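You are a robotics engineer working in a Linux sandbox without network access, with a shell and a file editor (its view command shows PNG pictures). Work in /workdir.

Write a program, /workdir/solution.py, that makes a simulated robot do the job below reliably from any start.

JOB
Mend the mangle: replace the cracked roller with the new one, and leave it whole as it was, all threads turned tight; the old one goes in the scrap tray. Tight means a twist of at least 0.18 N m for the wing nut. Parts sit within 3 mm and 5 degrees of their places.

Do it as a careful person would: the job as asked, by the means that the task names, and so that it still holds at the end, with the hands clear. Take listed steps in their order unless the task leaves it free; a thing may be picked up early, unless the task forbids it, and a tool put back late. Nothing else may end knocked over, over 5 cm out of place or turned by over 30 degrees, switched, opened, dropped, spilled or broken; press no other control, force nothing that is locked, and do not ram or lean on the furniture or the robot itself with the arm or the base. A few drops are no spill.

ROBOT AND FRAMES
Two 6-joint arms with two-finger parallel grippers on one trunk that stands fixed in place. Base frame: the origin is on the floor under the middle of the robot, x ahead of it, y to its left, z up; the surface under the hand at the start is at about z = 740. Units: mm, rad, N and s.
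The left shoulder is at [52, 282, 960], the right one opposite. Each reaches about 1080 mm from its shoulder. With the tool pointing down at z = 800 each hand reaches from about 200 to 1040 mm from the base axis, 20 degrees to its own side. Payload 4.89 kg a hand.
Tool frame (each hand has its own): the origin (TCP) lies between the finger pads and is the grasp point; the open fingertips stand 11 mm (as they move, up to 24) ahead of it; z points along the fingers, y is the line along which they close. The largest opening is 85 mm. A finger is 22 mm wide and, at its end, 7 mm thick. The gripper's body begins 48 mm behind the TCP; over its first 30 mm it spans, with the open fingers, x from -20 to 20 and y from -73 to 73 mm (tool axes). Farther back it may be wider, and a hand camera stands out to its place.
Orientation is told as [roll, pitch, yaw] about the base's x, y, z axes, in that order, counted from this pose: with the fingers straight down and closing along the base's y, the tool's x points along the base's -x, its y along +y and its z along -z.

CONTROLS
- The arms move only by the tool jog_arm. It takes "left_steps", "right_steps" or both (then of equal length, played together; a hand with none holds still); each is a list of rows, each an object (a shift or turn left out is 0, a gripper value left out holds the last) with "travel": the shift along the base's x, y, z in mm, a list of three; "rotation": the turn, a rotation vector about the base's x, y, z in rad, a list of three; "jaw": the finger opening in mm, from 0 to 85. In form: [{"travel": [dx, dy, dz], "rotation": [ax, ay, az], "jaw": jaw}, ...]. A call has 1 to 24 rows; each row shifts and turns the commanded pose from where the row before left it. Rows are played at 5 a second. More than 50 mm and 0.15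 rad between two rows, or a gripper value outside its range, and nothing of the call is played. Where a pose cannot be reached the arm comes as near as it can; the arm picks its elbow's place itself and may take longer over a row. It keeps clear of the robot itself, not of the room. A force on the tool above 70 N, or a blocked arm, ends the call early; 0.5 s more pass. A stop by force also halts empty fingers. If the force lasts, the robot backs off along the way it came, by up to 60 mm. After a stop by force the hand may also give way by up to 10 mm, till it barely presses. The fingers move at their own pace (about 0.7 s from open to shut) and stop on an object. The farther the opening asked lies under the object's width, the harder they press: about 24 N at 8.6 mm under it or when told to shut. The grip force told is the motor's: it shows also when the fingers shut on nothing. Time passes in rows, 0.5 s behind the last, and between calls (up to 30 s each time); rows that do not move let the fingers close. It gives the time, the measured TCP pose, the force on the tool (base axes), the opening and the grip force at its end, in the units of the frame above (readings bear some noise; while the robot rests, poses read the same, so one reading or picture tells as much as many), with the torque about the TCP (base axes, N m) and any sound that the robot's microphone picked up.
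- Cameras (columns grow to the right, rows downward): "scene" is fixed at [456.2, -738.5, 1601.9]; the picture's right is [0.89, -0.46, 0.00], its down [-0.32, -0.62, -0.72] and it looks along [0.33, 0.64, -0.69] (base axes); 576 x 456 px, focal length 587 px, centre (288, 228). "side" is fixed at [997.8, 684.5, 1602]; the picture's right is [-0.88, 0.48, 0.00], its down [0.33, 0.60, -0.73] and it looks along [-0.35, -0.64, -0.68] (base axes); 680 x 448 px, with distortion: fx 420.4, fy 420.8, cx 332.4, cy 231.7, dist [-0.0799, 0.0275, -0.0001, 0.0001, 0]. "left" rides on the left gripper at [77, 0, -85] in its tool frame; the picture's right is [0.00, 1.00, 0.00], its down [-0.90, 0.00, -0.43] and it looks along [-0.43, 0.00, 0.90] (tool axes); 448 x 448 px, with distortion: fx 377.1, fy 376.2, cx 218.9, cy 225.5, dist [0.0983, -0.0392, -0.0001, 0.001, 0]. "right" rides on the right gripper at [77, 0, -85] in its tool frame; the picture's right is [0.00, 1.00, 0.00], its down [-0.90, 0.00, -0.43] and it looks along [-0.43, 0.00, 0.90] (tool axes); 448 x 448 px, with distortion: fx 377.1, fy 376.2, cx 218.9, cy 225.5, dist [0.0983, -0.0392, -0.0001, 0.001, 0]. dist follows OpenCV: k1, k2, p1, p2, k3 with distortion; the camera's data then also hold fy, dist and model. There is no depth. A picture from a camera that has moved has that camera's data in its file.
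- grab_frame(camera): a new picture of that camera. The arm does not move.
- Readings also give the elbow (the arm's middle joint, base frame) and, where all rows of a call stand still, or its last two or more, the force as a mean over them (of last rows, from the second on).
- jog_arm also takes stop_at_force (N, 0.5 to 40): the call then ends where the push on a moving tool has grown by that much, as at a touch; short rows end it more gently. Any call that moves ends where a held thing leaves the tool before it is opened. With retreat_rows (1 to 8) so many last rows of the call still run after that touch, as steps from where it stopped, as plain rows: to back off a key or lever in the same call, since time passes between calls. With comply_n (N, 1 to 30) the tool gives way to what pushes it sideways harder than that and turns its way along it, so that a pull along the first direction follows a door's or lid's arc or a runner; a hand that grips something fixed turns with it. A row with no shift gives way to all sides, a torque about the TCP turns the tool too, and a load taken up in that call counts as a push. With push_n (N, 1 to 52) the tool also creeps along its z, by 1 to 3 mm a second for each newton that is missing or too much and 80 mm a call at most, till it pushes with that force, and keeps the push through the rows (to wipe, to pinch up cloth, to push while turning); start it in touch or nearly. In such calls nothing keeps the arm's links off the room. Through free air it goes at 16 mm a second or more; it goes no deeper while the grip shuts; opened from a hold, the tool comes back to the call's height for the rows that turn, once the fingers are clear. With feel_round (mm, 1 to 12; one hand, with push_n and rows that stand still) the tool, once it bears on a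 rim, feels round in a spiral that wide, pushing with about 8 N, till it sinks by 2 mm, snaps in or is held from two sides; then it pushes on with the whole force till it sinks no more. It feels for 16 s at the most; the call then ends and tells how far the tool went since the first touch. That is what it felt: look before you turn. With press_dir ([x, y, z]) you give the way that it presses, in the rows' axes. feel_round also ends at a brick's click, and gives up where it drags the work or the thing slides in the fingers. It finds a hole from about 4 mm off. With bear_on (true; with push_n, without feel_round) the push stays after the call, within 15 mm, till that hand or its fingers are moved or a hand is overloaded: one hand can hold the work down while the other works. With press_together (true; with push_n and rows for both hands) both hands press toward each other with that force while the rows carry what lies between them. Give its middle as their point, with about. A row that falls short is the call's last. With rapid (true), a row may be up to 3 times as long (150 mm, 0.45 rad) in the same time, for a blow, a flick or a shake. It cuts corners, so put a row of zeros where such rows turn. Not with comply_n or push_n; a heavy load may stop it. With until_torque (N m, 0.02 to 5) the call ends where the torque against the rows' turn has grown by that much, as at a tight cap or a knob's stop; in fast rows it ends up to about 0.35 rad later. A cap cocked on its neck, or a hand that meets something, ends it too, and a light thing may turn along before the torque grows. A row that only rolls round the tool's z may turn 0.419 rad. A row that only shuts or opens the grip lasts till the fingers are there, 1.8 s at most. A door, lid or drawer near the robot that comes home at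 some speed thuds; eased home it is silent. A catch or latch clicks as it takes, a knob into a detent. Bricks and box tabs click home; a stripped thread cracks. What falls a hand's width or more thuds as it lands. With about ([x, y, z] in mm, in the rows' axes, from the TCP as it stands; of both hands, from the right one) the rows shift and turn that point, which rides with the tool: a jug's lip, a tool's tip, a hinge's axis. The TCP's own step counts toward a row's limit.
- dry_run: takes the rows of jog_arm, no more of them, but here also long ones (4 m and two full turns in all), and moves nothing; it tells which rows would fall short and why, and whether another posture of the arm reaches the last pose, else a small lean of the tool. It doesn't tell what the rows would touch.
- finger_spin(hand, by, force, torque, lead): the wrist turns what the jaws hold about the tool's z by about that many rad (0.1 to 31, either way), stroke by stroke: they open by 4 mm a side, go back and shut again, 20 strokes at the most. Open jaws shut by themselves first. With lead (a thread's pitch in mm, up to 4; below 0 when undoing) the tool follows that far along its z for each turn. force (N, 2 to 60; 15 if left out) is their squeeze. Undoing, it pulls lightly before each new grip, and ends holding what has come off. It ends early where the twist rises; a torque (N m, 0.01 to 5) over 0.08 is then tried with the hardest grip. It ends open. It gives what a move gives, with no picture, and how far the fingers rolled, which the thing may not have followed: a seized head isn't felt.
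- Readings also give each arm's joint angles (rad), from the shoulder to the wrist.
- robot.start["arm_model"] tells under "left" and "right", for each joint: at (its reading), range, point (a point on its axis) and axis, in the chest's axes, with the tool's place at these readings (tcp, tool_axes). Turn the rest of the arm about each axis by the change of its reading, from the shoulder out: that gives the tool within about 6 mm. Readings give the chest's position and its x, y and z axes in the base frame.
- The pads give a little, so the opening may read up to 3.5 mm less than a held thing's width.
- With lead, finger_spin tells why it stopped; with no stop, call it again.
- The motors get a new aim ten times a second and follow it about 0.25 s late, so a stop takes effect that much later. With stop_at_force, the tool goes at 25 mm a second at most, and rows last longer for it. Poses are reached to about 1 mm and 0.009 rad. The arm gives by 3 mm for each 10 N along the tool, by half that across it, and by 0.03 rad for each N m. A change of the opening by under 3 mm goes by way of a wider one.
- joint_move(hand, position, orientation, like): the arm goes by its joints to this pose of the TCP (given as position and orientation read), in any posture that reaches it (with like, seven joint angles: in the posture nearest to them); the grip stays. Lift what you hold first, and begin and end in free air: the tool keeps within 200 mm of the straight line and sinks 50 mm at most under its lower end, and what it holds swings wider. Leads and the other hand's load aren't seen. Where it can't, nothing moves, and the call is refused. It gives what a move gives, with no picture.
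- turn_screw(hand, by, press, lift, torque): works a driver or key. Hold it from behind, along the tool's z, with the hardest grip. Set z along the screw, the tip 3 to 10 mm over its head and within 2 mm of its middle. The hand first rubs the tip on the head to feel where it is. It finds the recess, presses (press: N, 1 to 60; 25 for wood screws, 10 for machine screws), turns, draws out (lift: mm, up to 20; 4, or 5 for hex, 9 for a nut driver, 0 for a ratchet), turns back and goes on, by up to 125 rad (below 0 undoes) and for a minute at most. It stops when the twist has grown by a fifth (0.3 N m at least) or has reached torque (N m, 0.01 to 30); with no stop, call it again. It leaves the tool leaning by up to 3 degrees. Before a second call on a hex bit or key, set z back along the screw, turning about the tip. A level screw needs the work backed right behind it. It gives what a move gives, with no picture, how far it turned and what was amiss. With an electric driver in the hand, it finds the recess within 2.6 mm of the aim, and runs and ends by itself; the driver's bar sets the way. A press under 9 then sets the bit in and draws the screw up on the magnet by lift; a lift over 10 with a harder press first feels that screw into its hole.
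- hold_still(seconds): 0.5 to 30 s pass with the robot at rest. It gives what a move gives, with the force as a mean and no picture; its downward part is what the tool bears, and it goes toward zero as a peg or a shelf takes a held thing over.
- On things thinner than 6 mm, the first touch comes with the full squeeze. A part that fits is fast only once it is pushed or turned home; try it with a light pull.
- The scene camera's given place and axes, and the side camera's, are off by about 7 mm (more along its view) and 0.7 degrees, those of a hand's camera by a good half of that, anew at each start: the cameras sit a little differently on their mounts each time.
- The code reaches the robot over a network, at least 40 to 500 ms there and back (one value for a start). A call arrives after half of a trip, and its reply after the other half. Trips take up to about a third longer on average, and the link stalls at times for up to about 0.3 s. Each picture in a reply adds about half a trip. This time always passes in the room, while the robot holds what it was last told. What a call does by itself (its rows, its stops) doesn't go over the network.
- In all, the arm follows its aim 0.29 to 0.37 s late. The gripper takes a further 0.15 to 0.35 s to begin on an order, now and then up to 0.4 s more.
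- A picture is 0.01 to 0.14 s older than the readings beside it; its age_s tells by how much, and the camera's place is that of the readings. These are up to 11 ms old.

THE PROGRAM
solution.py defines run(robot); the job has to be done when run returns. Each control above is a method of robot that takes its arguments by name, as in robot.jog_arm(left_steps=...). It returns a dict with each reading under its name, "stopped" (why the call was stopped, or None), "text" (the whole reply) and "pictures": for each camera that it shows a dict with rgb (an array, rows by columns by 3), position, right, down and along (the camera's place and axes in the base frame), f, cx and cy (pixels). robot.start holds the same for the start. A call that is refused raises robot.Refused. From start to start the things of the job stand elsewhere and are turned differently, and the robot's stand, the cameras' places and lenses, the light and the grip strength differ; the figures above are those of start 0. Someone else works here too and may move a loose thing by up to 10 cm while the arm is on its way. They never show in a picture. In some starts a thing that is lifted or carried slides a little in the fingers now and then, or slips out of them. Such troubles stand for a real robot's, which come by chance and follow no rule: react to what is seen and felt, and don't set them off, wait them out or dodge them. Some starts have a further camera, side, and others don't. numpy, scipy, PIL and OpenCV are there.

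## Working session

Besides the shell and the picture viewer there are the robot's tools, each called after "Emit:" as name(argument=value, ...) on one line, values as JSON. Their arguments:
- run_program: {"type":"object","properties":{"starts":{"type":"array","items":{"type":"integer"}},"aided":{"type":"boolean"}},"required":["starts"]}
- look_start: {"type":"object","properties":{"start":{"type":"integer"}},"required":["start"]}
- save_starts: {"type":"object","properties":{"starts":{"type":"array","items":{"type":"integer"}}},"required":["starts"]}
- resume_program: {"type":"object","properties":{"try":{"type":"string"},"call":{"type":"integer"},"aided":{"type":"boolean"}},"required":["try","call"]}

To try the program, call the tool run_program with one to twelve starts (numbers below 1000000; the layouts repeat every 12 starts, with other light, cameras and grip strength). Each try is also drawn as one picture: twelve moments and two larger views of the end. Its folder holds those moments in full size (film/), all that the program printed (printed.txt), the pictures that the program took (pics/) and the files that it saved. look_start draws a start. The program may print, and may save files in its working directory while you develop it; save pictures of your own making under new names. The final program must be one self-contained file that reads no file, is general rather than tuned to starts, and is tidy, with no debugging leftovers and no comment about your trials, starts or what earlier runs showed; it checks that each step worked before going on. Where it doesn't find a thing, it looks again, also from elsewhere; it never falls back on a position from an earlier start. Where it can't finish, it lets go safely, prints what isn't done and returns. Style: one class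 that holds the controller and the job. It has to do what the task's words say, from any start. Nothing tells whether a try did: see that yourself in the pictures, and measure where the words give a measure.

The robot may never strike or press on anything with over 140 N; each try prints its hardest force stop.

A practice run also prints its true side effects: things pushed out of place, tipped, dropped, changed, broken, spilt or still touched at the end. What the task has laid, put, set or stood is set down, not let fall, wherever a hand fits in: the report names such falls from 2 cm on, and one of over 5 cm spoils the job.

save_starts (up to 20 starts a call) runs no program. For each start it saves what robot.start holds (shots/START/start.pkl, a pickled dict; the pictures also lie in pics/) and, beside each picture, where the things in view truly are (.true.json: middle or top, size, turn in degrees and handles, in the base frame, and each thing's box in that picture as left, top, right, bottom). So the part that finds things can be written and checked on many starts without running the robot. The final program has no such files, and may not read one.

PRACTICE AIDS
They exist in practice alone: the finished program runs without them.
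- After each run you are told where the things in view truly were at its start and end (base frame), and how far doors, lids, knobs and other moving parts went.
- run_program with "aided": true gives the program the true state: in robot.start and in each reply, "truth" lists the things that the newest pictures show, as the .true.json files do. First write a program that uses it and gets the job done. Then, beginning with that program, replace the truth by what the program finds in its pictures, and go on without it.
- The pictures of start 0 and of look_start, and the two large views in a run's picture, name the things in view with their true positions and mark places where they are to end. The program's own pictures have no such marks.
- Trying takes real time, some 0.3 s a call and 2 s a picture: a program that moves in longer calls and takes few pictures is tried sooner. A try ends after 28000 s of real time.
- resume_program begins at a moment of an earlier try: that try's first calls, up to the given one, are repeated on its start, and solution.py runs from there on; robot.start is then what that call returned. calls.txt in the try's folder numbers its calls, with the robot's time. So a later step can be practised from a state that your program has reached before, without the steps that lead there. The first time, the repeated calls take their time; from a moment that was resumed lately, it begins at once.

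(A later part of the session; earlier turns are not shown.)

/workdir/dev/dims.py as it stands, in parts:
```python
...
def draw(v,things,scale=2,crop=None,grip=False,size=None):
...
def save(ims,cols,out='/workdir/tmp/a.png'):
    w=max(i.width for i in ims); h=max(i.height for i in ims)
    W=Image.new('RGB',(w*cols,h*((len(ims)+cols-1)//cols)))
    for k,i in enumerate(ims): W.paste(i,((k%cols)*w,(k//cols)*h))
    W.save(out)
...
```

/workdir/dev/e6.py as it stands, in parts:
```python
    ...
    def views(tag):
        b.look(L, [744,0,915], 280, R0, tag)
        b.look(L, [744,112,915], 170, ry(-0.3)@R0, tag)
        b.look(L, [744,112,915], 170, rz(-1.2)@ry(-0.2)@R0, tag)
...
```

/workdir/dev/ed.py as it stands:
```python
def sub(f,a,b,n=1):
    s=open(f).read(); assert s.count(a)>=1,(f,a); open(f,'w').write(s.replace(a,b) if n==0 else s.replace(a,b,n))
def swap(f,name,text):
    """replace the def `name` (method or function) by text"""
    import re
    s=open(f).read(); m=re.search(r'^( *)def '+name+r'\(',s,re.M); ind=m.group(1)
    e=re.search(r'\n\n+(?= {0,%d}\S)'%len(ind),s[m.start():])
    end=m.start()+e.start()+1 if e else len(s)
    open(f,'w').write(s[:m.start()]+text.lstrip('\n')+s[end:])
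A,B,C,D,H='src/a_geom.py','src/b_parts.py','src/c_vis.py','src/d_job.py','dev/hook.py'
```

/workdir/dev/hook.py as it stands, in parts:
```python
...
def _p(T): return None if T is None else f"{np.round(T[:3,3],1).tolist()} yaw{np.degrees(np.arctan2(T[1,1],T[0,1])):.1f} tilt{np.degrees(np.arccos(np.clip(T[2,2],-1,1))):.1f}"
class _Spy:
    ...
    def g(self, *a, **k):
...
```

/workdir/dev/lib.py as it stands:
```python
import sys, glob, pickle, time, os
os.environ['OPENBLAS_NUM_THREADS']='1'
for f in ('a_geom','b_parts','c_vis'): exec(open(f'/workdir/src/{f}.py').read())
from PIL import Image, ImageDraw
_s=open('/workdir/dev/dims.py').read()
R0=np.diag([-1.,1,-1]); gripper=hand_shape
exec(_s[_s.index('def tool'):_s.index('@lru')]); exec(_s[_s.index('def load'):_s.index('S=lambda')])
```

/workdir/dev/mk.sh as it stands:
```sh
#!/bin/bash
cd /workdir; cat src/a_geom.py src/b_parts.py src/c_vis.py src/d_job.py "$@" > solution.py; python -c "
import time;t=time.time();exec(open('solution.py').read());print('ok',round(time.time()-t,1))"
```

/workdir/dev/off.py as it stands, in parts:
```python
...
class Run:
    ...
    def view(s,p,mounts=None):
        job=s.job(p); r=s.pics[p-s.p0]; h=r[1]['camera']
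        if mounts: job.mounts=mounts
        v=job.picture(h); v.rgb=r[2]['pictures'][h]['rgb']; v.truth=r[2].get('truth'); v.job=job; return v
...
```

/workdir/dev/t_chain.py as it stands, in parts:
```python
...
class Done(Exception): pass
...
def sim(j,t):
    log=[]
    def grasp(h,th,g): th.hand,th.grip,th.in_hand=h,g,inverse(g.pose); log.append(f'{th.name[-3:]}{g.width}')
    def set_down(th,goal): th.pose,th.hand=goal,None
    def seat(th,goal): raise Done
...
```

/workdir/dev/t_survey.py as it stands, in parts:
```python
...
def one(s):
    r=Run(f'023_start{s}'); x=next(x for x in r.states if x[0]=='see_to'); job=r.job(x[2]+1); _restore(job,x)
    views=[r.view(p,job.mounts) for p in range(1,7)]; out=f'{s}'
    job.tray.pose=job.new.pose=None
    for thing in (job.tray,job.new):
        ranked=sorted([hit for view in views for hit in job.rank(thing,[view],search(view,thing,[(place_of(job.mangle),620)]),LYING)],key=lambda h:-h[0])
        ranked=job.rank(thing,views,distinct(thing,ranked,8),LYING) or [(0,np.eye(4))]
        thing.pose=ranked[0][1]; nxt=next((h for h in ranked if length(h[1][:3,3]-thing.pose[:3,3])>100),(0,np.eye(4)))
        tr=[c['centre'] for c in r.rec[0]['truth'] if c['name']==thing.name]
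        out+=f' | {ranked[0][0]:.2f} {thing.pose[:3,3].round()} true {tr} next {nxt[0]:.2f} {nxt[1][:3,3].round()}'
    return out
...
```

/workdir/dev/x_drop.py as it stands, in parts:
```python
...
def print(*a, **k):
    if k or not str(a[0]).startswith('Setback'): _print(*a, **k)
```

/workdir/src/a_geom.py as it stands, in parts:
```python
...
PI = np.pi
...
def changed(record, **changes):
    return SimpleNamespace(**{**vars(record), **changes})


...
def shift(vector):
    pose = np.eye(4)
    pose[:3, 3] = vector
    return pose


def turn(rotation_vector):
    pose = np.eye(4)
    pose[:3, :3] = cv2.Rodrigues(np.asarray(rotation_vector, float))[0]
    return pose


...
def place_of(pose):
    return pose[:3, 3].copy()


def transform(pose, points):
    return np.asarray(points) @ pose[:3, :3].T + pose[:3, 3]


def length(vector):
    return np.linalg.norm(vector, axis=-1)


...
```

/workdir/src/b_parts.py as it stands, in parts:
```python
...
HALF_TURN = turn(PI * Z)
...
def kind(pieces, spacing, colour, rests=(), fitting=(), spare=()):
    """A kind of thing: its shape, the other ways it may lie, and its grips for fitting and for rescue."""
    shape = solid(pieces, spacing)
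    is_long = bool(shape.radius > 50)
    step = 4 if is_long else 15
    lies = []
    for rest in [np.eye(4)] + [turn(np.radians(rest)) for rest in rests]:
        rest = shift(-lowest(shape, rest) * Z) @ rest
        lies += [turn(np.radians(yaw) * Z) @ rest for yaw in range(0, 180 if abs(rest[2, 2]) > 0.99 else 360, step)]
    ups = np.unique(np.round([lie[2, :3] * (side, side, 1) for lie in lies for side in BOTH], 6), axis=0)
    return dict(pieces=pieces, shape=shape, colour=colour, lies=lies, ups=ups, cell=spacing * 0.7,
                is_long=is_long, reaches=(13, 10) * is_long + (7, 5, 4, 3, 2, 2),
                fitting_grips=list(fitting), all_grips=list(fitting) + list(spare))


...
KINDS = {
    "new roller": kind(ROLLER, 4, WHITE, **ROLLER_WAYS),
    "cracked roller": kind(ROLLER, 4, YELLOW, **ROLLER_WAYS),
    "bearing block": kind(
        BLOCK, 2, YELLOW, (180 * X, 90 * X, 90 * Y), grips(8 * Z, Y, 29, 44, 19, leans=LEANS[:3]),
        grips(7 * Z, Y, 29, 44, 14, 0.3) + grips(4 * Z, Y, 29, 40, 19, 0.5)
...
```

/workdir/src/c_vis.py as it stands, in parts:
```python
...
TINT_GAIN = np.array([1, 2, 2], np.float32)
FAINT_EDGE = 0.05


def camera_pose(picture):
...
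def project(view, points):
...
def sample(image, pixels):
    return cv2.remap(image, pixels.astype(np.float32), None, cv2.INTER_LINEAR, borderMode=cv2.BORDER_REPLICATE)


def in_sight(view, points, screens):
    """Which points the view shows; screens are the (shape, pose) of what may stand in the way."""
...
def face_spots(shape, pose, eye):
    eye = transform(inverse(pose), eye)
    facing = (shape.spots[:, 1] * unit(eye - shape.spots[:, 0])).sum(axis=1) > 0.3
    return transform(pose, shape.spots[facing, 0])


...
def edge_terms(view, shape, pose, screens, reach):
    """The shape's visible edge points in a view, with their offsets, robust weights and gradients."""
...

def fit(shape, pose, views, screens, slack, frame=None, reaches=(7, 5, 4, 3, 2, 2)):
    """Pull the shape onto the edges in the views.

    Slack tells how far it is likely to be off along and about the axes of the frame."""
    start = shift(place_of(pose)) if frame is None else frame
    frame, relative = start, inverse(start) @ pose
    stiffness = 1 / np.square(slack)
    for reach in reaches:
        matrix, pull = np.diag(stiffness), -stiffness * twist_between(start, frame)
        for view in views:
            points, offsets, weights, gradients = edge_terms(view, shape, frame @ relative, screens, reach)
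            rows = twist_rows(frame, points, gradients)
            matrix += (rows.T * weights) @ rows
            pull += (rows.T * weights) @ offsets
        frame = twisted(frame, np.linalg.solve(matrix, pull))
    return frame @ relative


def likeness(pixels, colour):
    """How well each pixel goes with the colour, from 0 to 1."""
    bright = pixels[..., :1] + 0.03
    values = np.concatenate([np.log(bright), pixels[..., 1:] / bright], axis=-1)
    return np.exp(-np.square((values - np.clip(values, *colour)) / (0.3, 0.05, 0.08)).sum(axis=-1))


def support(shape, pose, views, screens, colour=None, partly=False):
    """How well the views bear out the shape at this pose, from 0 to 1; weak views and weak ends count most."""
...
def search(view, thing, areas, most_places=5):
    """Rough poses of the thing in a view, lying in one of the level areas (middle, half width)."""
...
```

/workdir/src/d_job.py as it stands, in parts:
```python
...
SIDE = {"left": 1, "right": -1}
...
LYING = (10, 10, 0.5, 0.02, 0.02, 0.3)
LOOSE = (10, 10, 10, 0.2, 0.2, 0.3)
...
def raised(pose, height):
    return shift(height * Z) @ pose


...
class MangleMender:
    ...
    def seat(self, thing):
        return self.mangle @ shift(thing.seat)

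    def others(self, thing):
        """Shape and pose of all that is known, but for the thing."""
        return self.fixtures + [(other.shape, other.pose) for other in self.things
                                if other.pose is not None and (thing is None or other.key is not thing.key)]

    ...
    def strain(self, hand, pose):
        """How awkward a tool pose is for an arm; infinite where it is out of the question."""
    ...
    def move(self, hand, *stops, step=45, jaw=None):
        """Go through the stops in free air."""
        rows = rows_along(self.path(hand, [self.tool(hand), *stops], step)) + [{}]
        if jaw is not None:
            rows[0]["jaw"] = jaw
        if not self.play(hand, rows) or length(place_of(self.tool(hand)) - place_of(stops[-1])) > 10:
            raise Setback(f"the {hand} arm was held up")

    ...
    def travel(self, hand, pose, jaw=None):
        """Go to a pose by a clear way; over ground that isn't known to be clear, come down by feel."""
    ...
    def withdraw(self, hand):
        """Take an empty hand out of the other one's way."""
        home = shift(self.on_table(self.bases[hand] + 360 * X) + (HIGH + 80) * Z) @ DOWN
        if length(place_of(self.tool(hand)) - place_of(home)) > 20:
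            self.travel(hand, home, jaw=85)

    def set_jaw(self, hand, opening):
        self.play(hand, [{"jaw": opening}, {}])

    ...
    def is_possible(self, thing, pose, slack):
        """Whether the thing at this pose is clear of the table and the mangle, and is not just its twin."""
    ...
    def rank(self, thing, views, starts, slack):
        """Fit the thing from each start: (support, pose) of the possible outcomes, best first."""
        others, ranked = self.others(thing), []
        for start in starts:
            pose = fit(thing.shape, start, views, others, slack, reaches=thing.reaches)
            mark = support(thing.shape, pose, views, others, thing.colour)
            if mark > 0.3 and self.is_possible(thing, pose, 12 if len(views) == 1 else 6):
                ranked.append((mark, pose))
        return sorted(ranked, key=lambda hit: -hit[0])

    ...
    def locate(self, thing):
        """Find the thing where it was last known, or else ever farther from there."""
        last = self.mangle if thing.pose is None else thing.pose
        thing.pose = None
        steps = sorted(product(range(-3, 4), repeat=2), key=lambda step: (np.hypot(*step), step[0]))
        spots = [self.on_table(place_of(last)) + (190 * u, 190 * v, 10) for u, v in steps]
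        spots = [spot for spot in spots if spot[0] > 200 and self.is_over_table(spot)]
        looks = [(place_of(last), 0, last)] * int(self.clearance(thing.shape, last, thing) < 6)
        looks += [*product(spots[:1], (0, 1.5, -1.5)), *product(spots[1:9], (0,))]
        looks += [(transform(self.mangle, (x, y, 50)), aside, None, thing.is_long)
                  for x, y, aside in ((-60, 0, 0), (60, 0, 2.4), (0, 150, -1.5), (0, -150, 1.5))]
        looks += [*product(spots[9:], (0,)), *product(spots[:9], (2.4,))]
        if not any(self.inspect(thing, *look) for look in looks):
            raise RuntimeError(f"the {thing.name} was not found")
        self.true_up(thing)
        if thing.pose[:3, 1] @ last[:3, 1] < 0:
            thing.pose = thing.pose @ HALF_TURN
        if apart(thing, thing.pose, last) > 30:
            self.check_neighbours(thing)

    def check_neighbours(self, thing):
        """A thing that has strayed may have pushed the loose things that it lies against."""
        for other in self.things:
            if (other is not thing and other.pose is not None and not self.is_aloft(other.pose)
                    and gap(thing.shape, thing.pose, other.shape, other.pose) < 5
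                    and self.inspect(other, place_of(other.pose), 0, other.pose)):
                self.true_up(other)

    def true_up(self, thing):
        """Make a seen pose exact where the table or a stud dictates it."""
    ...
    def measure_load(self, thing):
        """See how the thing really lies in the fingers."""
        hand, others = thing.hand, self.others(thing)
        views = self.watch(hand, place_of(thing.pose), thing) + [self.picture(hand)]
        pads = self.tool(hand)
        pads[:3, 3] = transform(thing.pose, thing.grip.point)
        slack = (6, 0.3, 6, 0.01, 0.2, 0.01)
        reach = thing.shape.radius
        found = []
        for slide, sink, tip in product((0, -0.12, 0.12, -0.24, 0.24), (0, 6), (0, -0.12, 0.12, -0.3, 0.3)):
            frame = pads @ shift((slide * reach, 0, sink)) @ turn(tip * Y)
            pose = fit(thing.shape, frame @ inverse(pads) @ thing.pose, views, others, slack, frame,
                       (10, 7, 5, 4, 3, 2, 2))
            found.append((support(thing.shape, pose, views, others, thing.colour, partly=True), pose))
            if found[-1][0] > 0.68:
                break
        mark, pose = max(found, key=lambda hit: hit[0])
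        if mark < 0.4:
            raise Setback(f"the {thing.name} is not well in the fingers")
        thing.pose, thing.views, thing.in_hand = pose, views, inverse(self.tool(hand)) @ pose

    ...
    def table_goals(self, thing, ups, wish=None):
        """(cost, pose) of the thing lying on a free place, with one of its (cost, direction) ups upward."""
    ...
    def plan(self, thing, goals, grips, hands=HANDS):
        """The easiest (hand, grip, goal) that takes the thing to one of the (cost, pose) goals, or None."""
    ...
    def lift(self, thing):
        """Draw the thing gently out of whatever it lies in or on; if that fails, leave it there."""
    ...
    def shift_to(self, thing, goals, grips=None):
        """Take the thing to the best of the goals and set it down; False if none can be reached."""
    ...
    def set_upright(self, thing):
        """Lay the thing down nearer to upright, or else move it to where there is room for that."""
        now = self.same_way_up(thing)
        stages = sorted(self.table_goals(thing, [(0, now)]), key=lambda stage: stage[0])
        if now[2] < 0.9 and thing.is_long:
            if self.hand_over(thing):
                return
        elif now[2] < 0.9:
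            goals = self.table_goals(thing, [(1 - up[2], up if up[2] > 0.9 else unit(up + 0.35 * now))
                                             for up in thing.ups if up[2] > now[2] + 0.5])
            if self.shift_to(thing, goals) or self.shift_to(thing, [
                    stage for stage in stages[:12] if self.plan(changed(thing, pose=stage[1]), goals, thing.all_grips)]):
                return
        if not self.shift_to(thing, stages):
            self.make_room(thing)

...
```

View /workdir/tmp/a.png

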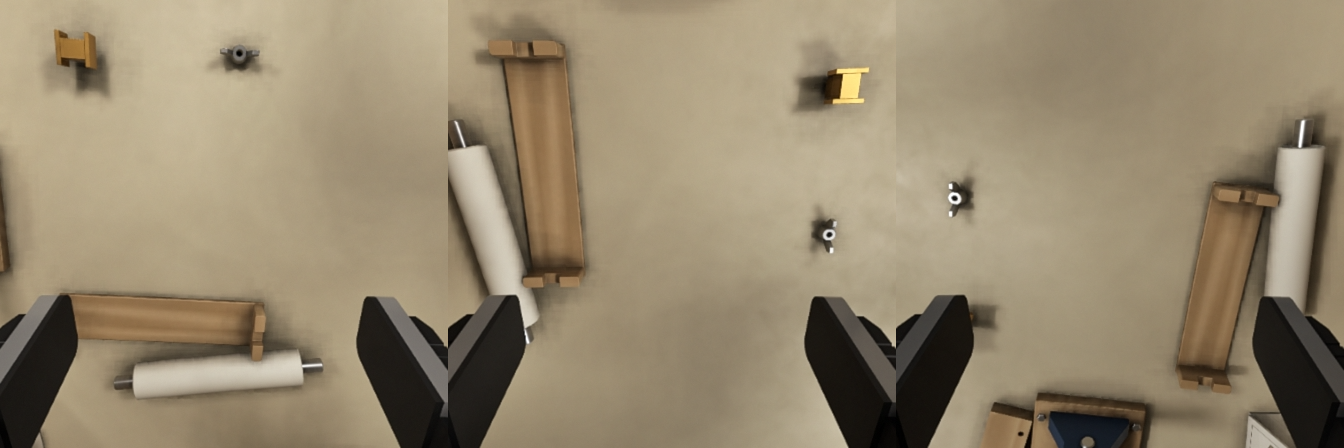

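```bash
cd /workdir && cat > dev/t_col.py <<'E'
exec(open('/workdir/dev/off.py').read())
from multiprocessing import Pool
import glob
def one(name):
    r=Run(name); out=[]
    for p in range(r.p0+16,r.p0+len(r.pics)-1,2):
        try: v=r.view(p)
        except Exception: continue
        j=v.job
        for t in j.things:
            c=[x for x in v.truth or [] if t.pose is not None and x['name']==t.name and length(np.array(x['centre'])-t.pose[:3,3])<(2.5 if t is not j.tray else 14)]
            if not c: continue
            sp=face_spots(t.shape,t.pose,place_of(v.pose)); s=in_sight(v,sp,j.others(t))
            if s.mean()<.5 or s.sum()<5: continue
            px=sample(v.image,project(v,sp[s])[None]); b=px[...,:1]+.03
            val=np.concatenate([np.log(b),px[...,1:]/b],-1)[0]
            out.append((t.name,name,*np.median(val,0),likeness(px,t.colour).mean()))
    return out
if __name__=='__main__':
    R=sum(Pool(2).map(one,[d.split('/')[-1] for a in sys.argv[1:] for d in sorted(glob.glob(f'/workdir/runs/{a}_*'))]),[])
    for n in KINDS:
        a=np.array([r[2:] for r in R if r[0]==n]); per={s:np.mean([r[5] for r in R if r[0]==n and r[1]==s]) for s in {r[1] for r in R if r[0]==n}}
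        print(n,len(a),'lo',np.percentile(a,1,0),'hi',np.percentile(a,99,0),'range',KINDS[n]['colour'],'worst',[(s[-2:],round(float(m),2)) for s,m in sorted(per.items(),key=lambda x:x[1])[:3]])
E
OMP_NUM_THREADS=1 OPENBLAS_NUM_THREADS=1 python dev/t_col.py 021 023
```

```text
new roller 244 lo [-0.42 -0.09 -0.22  0.59] hi [ 0.43  0.01 -0.02  1.  ] range ((-0.9, -0.06, -0.22), (0.8, 0.03, -0.02)) worst [('43', 0.62), ('24', 0.79), ('41', 0.82)]
cracked roller 235 lo [-0.94  0.12  0.35  0.51] hi [0.05 0.32 0.59 1.  ] range ((-2.2, 0.14, 0.4), (0.6, 0.42, 0.95)) worst [('43', 0.54), ('49', 0.76), ('51', 0.77)]
bearing block 200 lo [-2.01 -0.08 -0.24  0.1 ] hi [-0.21  0.47  0.73  0.98] range ((-2.2, 0.14, 0.4), (0.6, 0.42, 0.95)) worst [('49', 0.53), ('37', 0.64), ('54', 0.65)]
leaf spring 236 lo [-1.88 -0.13 -0.38  0.  ] hi [0.21 0.14 0.21 1.  ] range ((-4.0, -0.15, -0.38), (-0.8, 0.05, 0.06)) worst [('43', 0.0), ('57', 0.67), ('45', 0.7)]
top bar 250 lo [-0.47  0.04  0.07  0.54] hi [0.13 0.17 0.26 1.  ] range ((-1.6, 0.07, 0.11), (0.5, 0.2, 0.36)) worst [('43', 0.56), ('44', 0.7), ('41', 0.8)]
wing nut 250 lo [-1.08 -0.08 -0.19  0.72] hi [-0.34  0.04  0.06  1.  ] range ((-2.2, -0.07, -0.22), (-0.2, 0.1, 0.16)) worst [('59', 0.91), ('41', 0.92), ('43', 0.92)]
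scrap tray 68 lo [-1.59  1.13  0.59  0.61] hi [-0.7   1.55  0.77  0.99] range ((-2.5, 0.8, 0.2), (0.2, 2.2, 1.2)) worst [('48', 0.67), ('59', 0.72), ('54', 0.72)]
```

```bash
cd /workdir && cat > dev/x_flip.py <<'E'
def _extra(job):
    see = job.see_to
    def upright(t): return t.pose[2, 2] > 0.9
    def see_to(t, step, done):
        see(t, step, done)
        if t is not job.spring: return
        def tip(t):
            hand, grip, goal = job.plan(t, job.table_goals(t, [(0, Z)], transform(job.mangle, (-170, 0, 0))), t.fitting_grips)
            job.grasp(hand, t, grip); job.lift(t)
            job.travel(hand, raised(t.pose, 200) @ grip.pose)
            p = shift((470, 0, job.table + 150)) @ turn(PI / 2 * Z); tool = min((p @ s @ grip.pose for s in (np.eye(4), HALF_TURN)), key=lambda q: job.strain(hand, q))
            tool = shift(place_of(tool) + (0, SIDE[hand] * 200, 0)) @ turn(-SIDE[hand] * 1.2 * X) @ shift(-place_of(tool)) @ tool
            job.move(hand, raised(tool, 80), tool); t.hand = None; job.set_jaw(hand, 70); job.withdraw(hand)
        see(t, tip, lambda t: not upright(t))
        see(t, job.set_upright, upright)
        def flip(b):
            b.pose = b.pose @ turn(PI * Y); job.set_upright(b)
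        see(job.bar, flip, lambda t: not upright(t))
        see(job.bar, job.set_upright, upright)
        raise RuntimeError('experiment over')
    job.see_to = see_to
_print = print
def print(*a, **k):
    _print(*a, **k) if k else _print(str(a[0])[:70])
E
sed -i 's/    def set_down(th,goal): th.pose,th.hand=goal,None/    def set_down(th,goal):\n        th.pose,th.hand=goal,None; l=goal@turn(swing(j.same_way_up(th),goal[2,:3])); th.pose=raised(l,j.table-lowest(th.shape,l))/' dev/t_chain.py; dev/mk.sh dev/hook.py dev/x_flip.py; (OMP_NUM_THREADS=1 OPENBLAS_NUM_THREADS=1 nohup python -u dev/t_chain.py 40 7 3 > tmp/chain.txt 2>&1 &)
```

```text
ok
```

Emit:
run_program(starts=[48,49,55,58], aided=true)

```text
start 48: the program ran to its end; ended at 704 s after 349 calls; force stops 0; side effects: none; picture: runs/024_start48/film.png
truly, at the start (base frame, mm): new roller middle [727.0, 363.0, 765.0], turned 6.0 degrees; bearing block middle [744.0, 112.0, 870.0], turned -90.0 degrees; bearing block middle [744.0, -112.0, 870.0], turned -90.0 degrees; leaf spring middle [744.0, 0.0, 902.0], turned -90.0 degrees; top bar middle [744.0, 0.0, 923.0], turned -90.0 degrees; wing nut middle [726.0, 112.0, 942.0], turned -90.0 degrees; wing nut middle [762.0, -112.0, 942.0], turned -90.0 degrees; cracked roller middle [744.0, 0.0, 843.0], turned -90.0 degrees; scrap top [874.0, -310.0, 744.0], turned -90.0 degrees
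truly, at the end (base frame, mm): new roller middle [727.0, 363.0, 765.0], turned 6.0 degrees; bearing block middle [744.0, 112.0, 870.0], turned -90.0 degrees; bearing block middle [744.0, -112.0, 870.0], turned -90.0 degrees; leaf spring middle [471.0, -113.0, 759.0], turned -177.0 degrees; top bar middle [472.0, 2.0, 748.0], turned -90.0 degrees; wing nut middle [500.0, 417.0, 751.0], turned 90.0 degrees; wing nut middle [569.0, -381.0, 751.0], turned -90.0 degrees; cracked roller middle [744.0, 0.0, 843.0], turned -90.0 degrees; scrap top [874.0, -310.0, 744.0], turned -90.0 degrees; mangle crank middle [744.0, -9.0, 798.0], turned to 0.0 degrees (shut 0.0, open 360.0)
truly, parts that move: mangle crank turns from 0 (shut) to 360 (open) degrees: 0 at the start, 0 to 0 on the way, 0 at the end
Setback: the wing nut slipped.
Setback: the top bar is no longer where it was.
Setback: the top bar is no longer where it was.
CRASH

start 49: the program ran to its end; ended at 1730 s after 929 calls; force stops 0; side effects: none; picture: runs/024_start49/film.png
truly, at the start (base frame, mm): new roller middle [749.0, 163.0, 761.0], turned -20.0 degrees; bearing block middle [794.0, 62.0, 870.0], turned -90.0 degrees; bearing block middle [794.0, -162.0, 870.0], turned -90.0 degrees; leaf spring middle [794.0, -50.0, 902.0], turned -90.0 degrees; top bar middle [794.0, -50.0, 923.0], turned -90.0 degrees; wing nut middle [776.0, 62.0, 942.0], turned -90.0 degrees; wing nut middle [812.0, -162.0, 942.0], turned -90.0 degrees; cracked roller middle [794.0, -50.0, 843.0], turned -90.0 degrees; scrap top [924.0, -360.0, 744.0], turned -90.0 degrees
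truly, at the end (base frame, mm): 
truly, parts that move: mangle crank turns from 0 (shut) to 360 (open) degrees: 0 at the start, 0 to 0 on the way, 0 at the end
Setback: the top bar is no longer where it was.
Stopped: the top bar would not go where it should. Not done: take off

start 55: the program ran to its end; ended at 1688 s after 918 calls; force stops 0; side effects: none; picture: runs/024_start55/film.png
truly, at the start (base frame, mm): new roller middle [754.0, 267.0, 761.0], turned 60.0 degrees; bearing block middle [594.0, 262.0, 870.0], turned -90.0 degrees; bearing block middle [594.0, 38.0, 870.0], turned -90.0 degrees; leaf spring middle [594.0, 150.0, 902.0], turned -90.0 degrees; top bar middle [594.0, 150.0, 923.0], turned -90.0 degrees; wing nut middle [576.0, 262.0, 942.0], turned -90.0 degrees; wing nut middle [612.0, 38.0, 942.0], turned -90.0 degrees; cracked roller middle [594.0, 150.0, 843.0], turned -90.0 degrees; scrap top [724.0, -160.0, 744.0], turned -90.0 degrees; mangle crank middle [594.0, 141.0, 798.0], turned to 0.0 degrees (shut 0.0, open 360.0)
truly, at the end (base frame, mm): new roller middle [754.0, 267.0, 761.0], turned 60.0 degrees; bearing block middle [594.0, 262.0, 870.0], turned -90.0 degrees; bearing block middle [594.0, 38.0, 870.0], turned -90.0 degrees; leaf spring middle [441.0, 149.0, 753.0], turned 90.0 degrees; top bar middle [310.0, 151.0, 748.0], turned 90.0 degrees; wing nut middle [419.0, 531.0, 751.0], turned 90.0 degrees; wing nut middle [420.0, -230.0, 751.0], turned -90.0 degrees; cracked roller middle [594.0, 150.0, 843.0], turned -90.0 degrees; scrap top [724.0, -160.0, 744.0], turned -90.0 degrees
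truly, parts that move: mangle crank turns from 0 (shut) to 360 (open) degrees: 0 at the start, 0 to 0 on the way, 0 at the end
Stopped: the top bar would not go where it should. Not done: take off

start 58: the program ran to its end; ended at 2066 s after 1027 calls; force stops 0; side effects: none; picture: runs/024_start58/film.png
truly, at the start (base frame, mm): new roller middle [880.0, 469.0, 764.0], turned 0.0 degrees; bearing block middle [794.0, 262.0, 870.0], turned -90.0 degrees; bearing block middle [794.0, 38.0, 870.0], turned -90.0 degrees; leaf spring middle [794.0, 150.0, 902.0], turned -90.0 degrees; top bar middle [794.0, 150.0, 923.0], turned -90.0 degrees; wing nut middle [776.0, 262.0, 942.0], turned -90.0 degrees; wing nut middle [812.0, 38.0, 942.0], turned -90.0 degrees; cracked roller middle [794.0, 150.0, 843.0], turned -90.0 degrees; scrap top [924.0, -160.0, 744.0], turned -90.0 degrees
truly, at the end (base frame, mm): new roller middle [880.0, 469.0, 764.0], turned 0.0 degrees; bearing block middle [794.0, 262.0, 870.0], turned -90.0 degrees; bearing block middle [794.0, 38.0, 870.0], turned -90.0 degrees; leaf spring middle [630.0, 152.0, 753.0], turned 90.0 degrees; top bar middle [500.0, 151.0, 748.0], turned 90.0 degrees; wing nut middle [620.0, 531.0, 751.0], turned 90.0 degrees; wing nut middle [619.0, -229.0, 751.0], turned -90.0 degrees; cracked roller middle [794.0, 150.0, 843.0], turned -90.0 degrees; scrap top [924.0, -160.0, 744.0], turned -90.0 degrees
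truly, parts that move: mangle crank turns from 0 (shut) to 360 (open) degrees: 0 at the start, 0 to 0 on the way, 0 at the end
Stopped: the top bar would not go where it should. Not done: take off
```

```bash
cd /workdir; cat tmp/chain.txt | cut -c1-150; tail -8 runs/024_start48/log.txt | cut -c1-150; dev/lg 024_start48 "top bar is no longer" 3 0 2; echo; grep -E "locate|hand_over|measure_load|SETBACK" runs/024_start55/log.txt | sed 's/cpu[0-9]* //;s/^ *//' | sed -n 7,24p | cut -c1-150
```

```text
wing nut 37 of 40 grips Counter({4: 14, 2: 10, 3: 9, 1: 4}) max s 15
    False 1 38 [47. 73.] [841.1, 122.5, 761.5] yaw-120.0 tilt97.0 [] 10s
    None 13 44 [-51. 290.] [643.1, 440.1, 749.6] yaw165.0 tilt180.0 ['nut37', 'nut37', 'nut37', 'nut37', 'nut37', 'nut37'] 15s
    None 33 44 [-133.  130.] [560.8, 279.7, 749.6] yaw180.0 tilt180.0 ['nut37', 'nut37', 'nut37', 'nut37', 'nut37', 'nut37'] 15s
bearing block 39 of 40 grips Counter({2: 17, 3: 11, 1: 8, 4: 3}) max s 22
    False 1 38 [47. 73.] [841.1, 122.5, 769.0] yaw-120.0 tilt90.0 [] 13s
    step(thing)
    ~~~~^^^^^^^
  File "solution.py", line 1717, in tip
    hand, grip, goal = job.plan(t, job.table_goals(t, [(0, Z)], transform(job.mangle, (-170, 0, 0))), t.fitting_grips)
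    ^^^^^^^^^^^^^^^^
TypeError: cannot unpack non-iterable NoneType object

END 703.9 349 55 88.08247546
rank p34 2 [(0.58, [734, -6, 937], 66), (0.57, [732, -7, 942], 112), (0.54, [729, -18, 948], 109)]
525s c249 p34 locate top bar [734.4, -6.2, 937.3] yaw90.0 tilt65.6 err [-9.6, -6.2, 14.3] true yaw-90.0 tilt0 sup 0.52
525s c251 p34 plan top bar ('right', 16, '[745.1, -10.7, 961.1] yaw179.9 tilt147.4', '->', '[470.0, -4.6, 792.1] yaw-179.9 tilt157.5')
SETBACK 530s c253 p35 confirm top bar the top bar is no longer where it was
--
rank p38 2 [(0.56, [736, 1, 937], 8), (0.5, [731, -4, 945], 12), (0.44, [725, -6, 956], 17)]
554s c264 p38 locate top bar [736.0, 0.9, 936.6] yaw89.6 tilt7.8 err [-8.0, 0.9, 13.6] true yaw-90.0 tilt0 sup 0.39
554s c266 p38 plan top bar ('left', 54, '[738.1, 1.1, 951.4] yaw-0.5 tilt172.2', '->', '[470.0, -0.0, 762.2] yaw0.1 tilt180.0')
SETBACK 559s c268 p39 confirm top bar the top bar is no longer where it was

471s c249 p32 locate leaf spring [593.6, 150.6, 902.2] yaw89.8 tilt1.9 err [-0.4, 0.6, 0.2] true yaw-90.0 tilt0 sup 0.69
501s c269 p35 locate leaf spring [439.5, 149.1, 753.2] yaw90.0 tilt0.0 err [-0.5, 0.1, 0.2] true yaw-90.0 tilt0 sup 0.77
502s c272 p36 locate leaf spring [439.5, 149.2, 753.2] yaw89.9 tilt0.0 err [-0.5, 0.2, 0.2] true yaw-90.0 tilt0 sup 0.74
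537s c293 p40 locate leaf spring [450.1, 70.6, 753.0] yaw-152.2 tilt180.0 err [0.1, 0.6, -0.0] true yaw28.0 tilt180 sup 0.40
541s c296 p41 locate leaf spring [449.9, 69.6, 753.0] yaw-152.1 tilt180.0 err [-0.1, -0.4, -0.0] true yaw28.0 tilt180 sup 0.90
571s c316 p45 measure_load leaf spring [490.0, 0.2, 989.8] yaw135.4 tilt90.5 err [-0.0, 0.2, -0.2] true yaw-42.0 tilt90 sup 0.80
608s c334 p47 hand_over leaf spring [440.8, 149.5, 754.2] yaw-90.2 tilt0.4 
613s c338 p48 locate leaf spring [440.5, 149.1, 753.2] yaw-90.5 tilt0.0 err [-0.5, 0.1, 0.2] true yaw90.0 tilt0 sup 0.78
615s c341 p49 locate top bar [329.1, 150.3, 748.2] yaw90.5 tilt0.0 err [0.1, 0.3, 0.2] true yaw-90.0 tilt0 sup 0.93
642s c359 p53 measure_load top bar [490.0, -0.2, 990.9] yaw-172.4 tilt89.9 err [0.0, -0.2, -0.1] true yaw13.0 tilt90 sup 0.76
682s c378 p55 hand_over top bar [310.1, 150.8, 747.9] yaw-89.9 tilt0.3 
688s c382 p56 locate top bar [310.4, 151.1, 748.2] yaw-89.9 tilt0.0 err [0.4, 0.1, 0.2] true yaw90.0 tilt180 sup 0.86
722s c402 p60 measure_load top bar [489.0, 1.6, 989.5] yaw136.0 tilt90.2 err [-0.0, -0.4, 0.5] true yaw-36.0 tilt90 sup 0.88
759s c419 p62 hand_over top bar [310.1, 149.7, 748.2] yaw-89.7 tilt0.3 
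765s c423 p63 locate top bar [310.2, 149.8, 748.2] yaw-89.6 tilt0.0 err [0.2, -0.2, 0.2] true yaw90.0 tilt0 sup 0.94
797s c442 p67 measure_load top bar [489.2, 1.0, 991.4] yaw136.3 tilt90.3 err [0.2, 0.0, 0.4] true yaw-39.0 tilt90 sup 0.80
836s c461 p69 hand_over top bar [310.2, 150.0, 748.8] yaw-89.8 tilt0.2 
842s c465 p70 locate top bar [310.4, 149.9, 748.2] yaw-89.7 tilt0.0  sup 0.86
```

```bash
cd /workdir && dev/lg 024_start48 "top bar is no longer" 8 0 1 | head -6; dev/lg 024_start49 "top bar is no longer" 6 3 1; python - <<'E'
exec(open('/workdir/dev/off.py').read())
r=Run('024_start48'); ims=[]
for p in (32,33,34):
    v=r.view(p); j=v.job; t=j.bar; q=j.seat(t)
    f=fit(t.shape,q,[v],j.others(t),LYING,reaches=t.reaches); g=fit(t.shape,q,[v],j.others(t),LYING,reaches=(3,2,2))
    print(p,round(support(t.shape,q,[v],j.others(t),t.colour),2),_p(f),round(support(t.shape,f,[v],j.others(t),t.colour),2),_p(g),round(support(t.shape,g,[v],j.others(t),t.colour),2)); ims.append(draw(v,[(t.shape,f)],1))
save(ims,3)
E
```

```text
rank p29 2 [(0.47, [733, 5, 939], 69)]
rank p30 3 []
rank p31 2 []
rank p32 1 [(0.88, [744, 0, 922], 3), (0.87, [744, 0, 921], 3), (0.7, [742, 0, 923], 20)]
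rank p33 2 []
rank p34 2 [(0.58, [734, -6, 937], 66), (0.57, [732, -7, 942], 112), (0.54, [729, -18, 948], 109)]
962s c522 p77 set_down top bar [500.4, -50.2, 748.5] yaw89.9 tilt0.1 
962s c522 p77 hand_over top bar [500.4, -50.2, 748.5] yaw89.9 tilt0.1 
rank p78 1 [(0.93, [500, -51, 748], 1)]
971s c527 p78 locate top bar [500.4, -51.1, 747.9] yaw89.8 tilt0.0 err [0.4, -0.1, -0.1] true yaw-90.0 tilt0 sup 0.93
971s c529 p78 plan top bar ('right', 54, '[500.3, -71.3, 762.7] yaw179.8 tilt135.0', '->', '[490.0, -14.8, 969.5] yaw180.0 tilt135.0')
976s c531 p78 plan top bar ('left', 54, '[490.0, 14.9, 1004.5] yaw-0.0 tilt135.0', '->', '[500.0, -35.2, 762.7] yaw180.0 tilt135.0')
SETBACK 982s c533 p79 confirm top bar the top bar is no longer where it was
rank p80 1 []
rank p80 1 [(0.89, [434, -71, 748], 2), (0.81, [434, -71, 748], 178), (0.81, [434, -71, 748], 178)]
rank p81 2 [(0.69, [434, -71, 748], 0), (0.69, [434, -71, 748], 0), (0.69, [434, -71, 748], 0)]
32 0.86 [742.4, -0.2, 922.5] yaw90.0 tilt11.5 0.58 [743.8, 0.1, 922.0] yaw89.9 tilt1.2 0.88
33 0.89 [743.9, 0.0, 922.4] yaw90.1 tilt0.0 0.89 [743.9, 0.0, 922.4] yaw90.1 tilt0.0 0.89
34 0.71 [742.6, -0.1, 922.5] yaw90.5 tilt6.2 0.55 [743.4, -0.1, 922.4] yaw90.3 tilt1.6 0.73
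```

View /workdir/tmp/a.png

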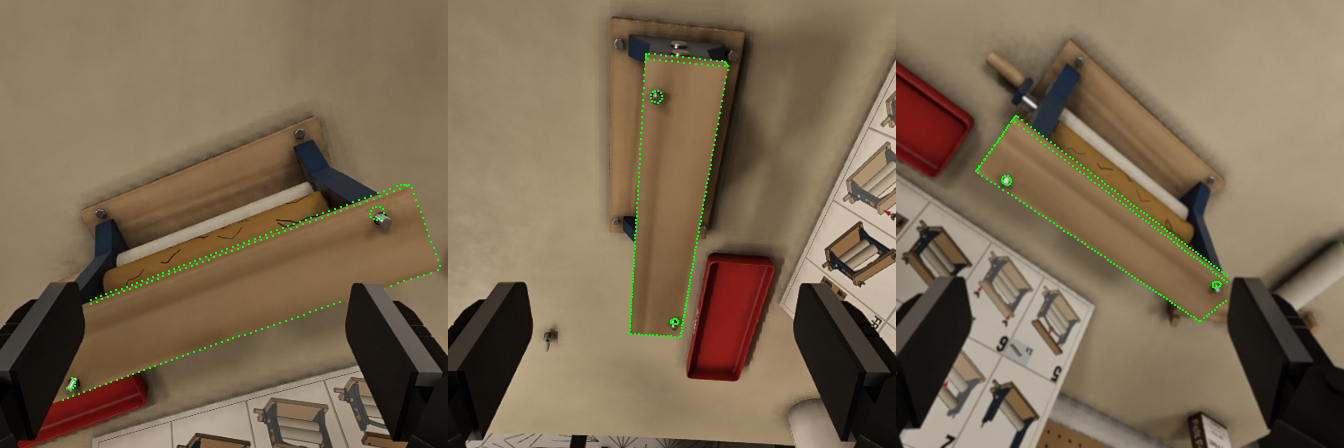

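```bash
cd /workdir && dev/lg 024_start48 "see_to top bar" 0 6 1; python - <<'E'
exec(open('/workdir/dev/off.py').read())
r=Run('024_start48'); V=[r.view(p) for p in (32,33)]; j=V[1].job; t=j.bar; q=j.seat(t)
for re in (t.reaches,(7,5,4,3,2,2),(4,3,2,2)):
  f=fit(t.shape,q,V,j.others(t),LOOSE,reaches=re); print(_p(f),support(t.shape,f,V,j.others(t),t.colour),j.is_possible(t,f,6))
print(j.is_possible(t,q,6))
E
```

```text
== 465s c222 p27 see_to top bar take_off
rank p28 1 [(0.58, [742, 0, 923], 8)]
rank p28 1 [(0.91, [744, 0, 922], 2), (0.9, [744, 0, 922], 2), (0.7, [744, 0, 921], 24)]
rank p29 2 [(0.47, [733, 5, 939], 69)]
rank p30 3 []
rank p31 2 []
rank p32 1 [(0.88, [744, 0, 922], 3), (0.87, [744, 0, 921], 3), (0.7, [742, 0, 923], 20)]
[745.0, -0.1, 918.7] yaw90.1 tilt10.6 0.7147532345659289 False
[744.0, -0.1, 921.6] yaw90.1 tilt2.1 0.8697524639901264 True
[744.0, -0.1, 921.8] yaw90.0 tilt1.3 0.8829029005391391 True
True
```

```bash
cd /workdir && python - <<'E'
exec(open('dev/ed.py').read())
sub(B,'''    return dict(pieces=pieces, shape=shape, colour=colour, lies=lies, ups=ups, cell=spacing * 0.7,
                is_long=is_long, reaches=(13, 10) * is_long + (7, 5, 4, 3, 2, 2),
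''','''    return dict(pieces=pieces, shape=shape, colour=colour, lies=lies, ups=ups, cell=spacing * 0.7, is_long=is_long,
''')
sub(D,'''        for start in starts:
            pose = fit(thing.shape, start, views, others, slack, reaches=thing.reaches)
''','''        for start, reach in product(starts, (4, 13) if thing.is_long else (7,)):
            pose = fit(thing.shape, start, views, others, slack, widest=reach)
''')
sub(C,"frame=None, reaches=(7, 5, 4, 3, 2, 2)):","frame=None, widest=7):")
sub(C,'''    """Pull the shape onto the edges in the views.
''','''    """Pull the shape onto the edges in the views, from up to widest pixels away.
''')
sub(C,"    for reach in reaches:\n        matrix","    for reach in REACHES[REACHES.index(widest):]:\n        matrix")
sub(C,"FAINT_EDGE = 0.05\n","FAINT_EDGE = 0.05\nREACHES = (13, 10, 7, 5, 4, 3, 2, 2)\n")
sub(D,'''slack, frame,
                       (10, 7, 5, 4, 3, 2, 2))''','''slack, frame, 10)''')
sub(D,'''        self.true_up(thing)
        if thing.pose[:3, 1] @ last''','''        if thing is self.bar:
            self.read_holes(thing)
        self.true_up(thing)
        if thing.pose[:3, 1] @ last''')
sub(D,'''    def check_neighbours(self''','''    def read_holes(self, bar):
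        """Only its two holes tell which side of the bar is its top."""
        bar.pose = max(bar.pose, bar.pose @ turn(PI * Y), key=lambda pose: sum(
            edge_terms(view, bar.shape, pose, self.others(bar), 3)[2].sum() for view in bar.views))

    def check_neighbours(self''')
E
cat > tmp/p.py <<'E'
exec(open('/workdir/dev/off.py').read())
from collections import defaultdict
out=defaultdict(list)
for name in ['024_start49','024_start55','024_start58']+[f'023_start{s}' for s in range(48,60)]:
    r=Run(name); import re
    for l in open(r.dir+'/log.txt'):
        m=re.search(r' p(\d+) cpu\d+ locate top bar',l)
        if not m: continue
        p=int(m[1]); v=r.view(p); j=v.job; c=[x for x in v.truth if x['name']=='top bar']
        if not c or p-r.p0+1>=len(r.ps): continue
        q=shift(c[0]['centre'])@turn(np.radians(c[0]['yaw']-90)*Z)@turn(np.radians(c[0]['tilt'])*Y); t=j.bar
        q=fit(t.shape,q,[v],j.others(t),LYING,widest=4)
        a,b=[edge_terms(v,t.shape,x,j.others(t),3)[2].sum() for x in (q,q@turn(PI*Y))]
        out[c[0]['tilt'],c[0]['centre'][2]>800].append(round(float(a-b),1))
for k,x in out.items(): print(k,len(x),sorted(x)[:8],np.median(x))
E
python tmp/p.py
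```

```text
(0, True) 24 [4.1, 4.5, 5.1, 5.5, 6.5, 6.7, 7.0, 8.2] 12.25
(0, False) 45 [15.9, 15.9, 16.1, 16.1, 16.3, 16.5, 16.6, 16.7] 18.9
(180, False) 17 [13.8, 14.1, 14.4, 14.5, 14.6, 16.9, 17.1, 17.1] 17.5
```

```bash
cd /workdir && cat > tmp/p.py <<'E'
import sys; sys.argv=['x']
src=open('/workdir/dev/t_chain.py').read().replace("__name__=='__main__'","False").replace("log.append(f'{th.name[-3:]}{g.width}')","print(h,_p(th.pose),'tool',_p(th.pose@g.pose))"); exec(src)
one((13,7))
E
OMP_NUM_THREADS=1 OPENBLAS_NUM_THREADS=1 timeout 500 python tmp/p.py
```

```text
left [643.1, 440.1, 749.6] yaw165.0 tilt180.0 tool [643.1, 440.1, 764.6] yaw165.0 tilt180.0
left [640.0, 380.0, 749.6] yaw150.0 tilt180.0 tool [640.0, 380.0, 764.6] yaw150.0 tilt180.0
left [640.0, 380.0, 749.6] yaw150.0 tilt180.0 tool [640.0, 380.0, 764.6] yaw150.0 tilt180.0
left [640.0, 380.0, 749.6] yaw150.0 tilt180.0 tool [640.0, 380.0, 764.6] yaw150.0 tilt180.0
left [640.0, 380.0, 749.6] yaw150.0 tilt180.0 tool [640.0, 380.0, 764.6] yaw150.0 tilt180.0
left [640.0, 380.0, 749.6] yaw150.0 tilt180.0 tool [640.0, 380.0, 764.6] yaw150.0 tilt180.0
```

```bash
cd /workdir && python - <<'E'
exec(open('dev/ed.py').read())
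sub(D,'''            if self.shift_to(thing, goals) or self.shift_to(thing, [
                    stage for stage in stages[:12] if self.plan(changed(thing, pose=stage[1]), goals, thing.all_grips)]):
                return
''','''            useful = (stage for stage in stages if self.plan(changed(thing, pose=stage[1]), goals, thing.all_grips))
            if self.shift_to(thing, goals) or self.shift_to(thing, list(islice(useful, 4))):
                return
''')
E
OMP_NUM_THREADS=1 OPENBLAS_NUM_THREADS=1 timeout 500 python tmp/p.py; sed -i 's/^_SEED, _P = .*/_SEED, _P = 1, 0.6/' dev/x_drop.py; sed -i "s/_print(\*a, \*\*k)$/_print(*a, **k) if k else _print(a[0][:90])/" dev/x_drop.py; tail -4 dev/x_drop.py; dev/mk.sh dev/hook.py dev/x_drop.py
```

```text
left [643.1, 440.1, 749.6] yaw165.0 tilt180.0 tool [643.1, 440.1, 764.6] yaw165.0 tilt180.0
left [550.0, 360.0, 749.6] yaw150.0 tilt180.0 tool [543.1, 348.0, 760.7] yaw-30.0 tilt120.0
left [640.0, 380.0, 745.7] yaw180.0 tilt97.0 tool [640.0, 375.2, 765.1] yaw180.0 tilt179.5
left [640.0, 380.0, 745.7] yaw150.0 tilt97.0 tool [631.8, 365.8, 763.0] yaw-30.0 tilt128.0
left [640.0, 380.0, 749.8] yaw-90.0 tilt0.0 tool [640.0, 380.0, 777.1] yaw180.0 tilt180.0
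_SEED, _P = 1, 0.6
_print = print
def print(*a, **k):
    if k or not str(a[0]).startswith('Setback'): _print(*a, **k) if k else _print(a[0][:90])
ok
```

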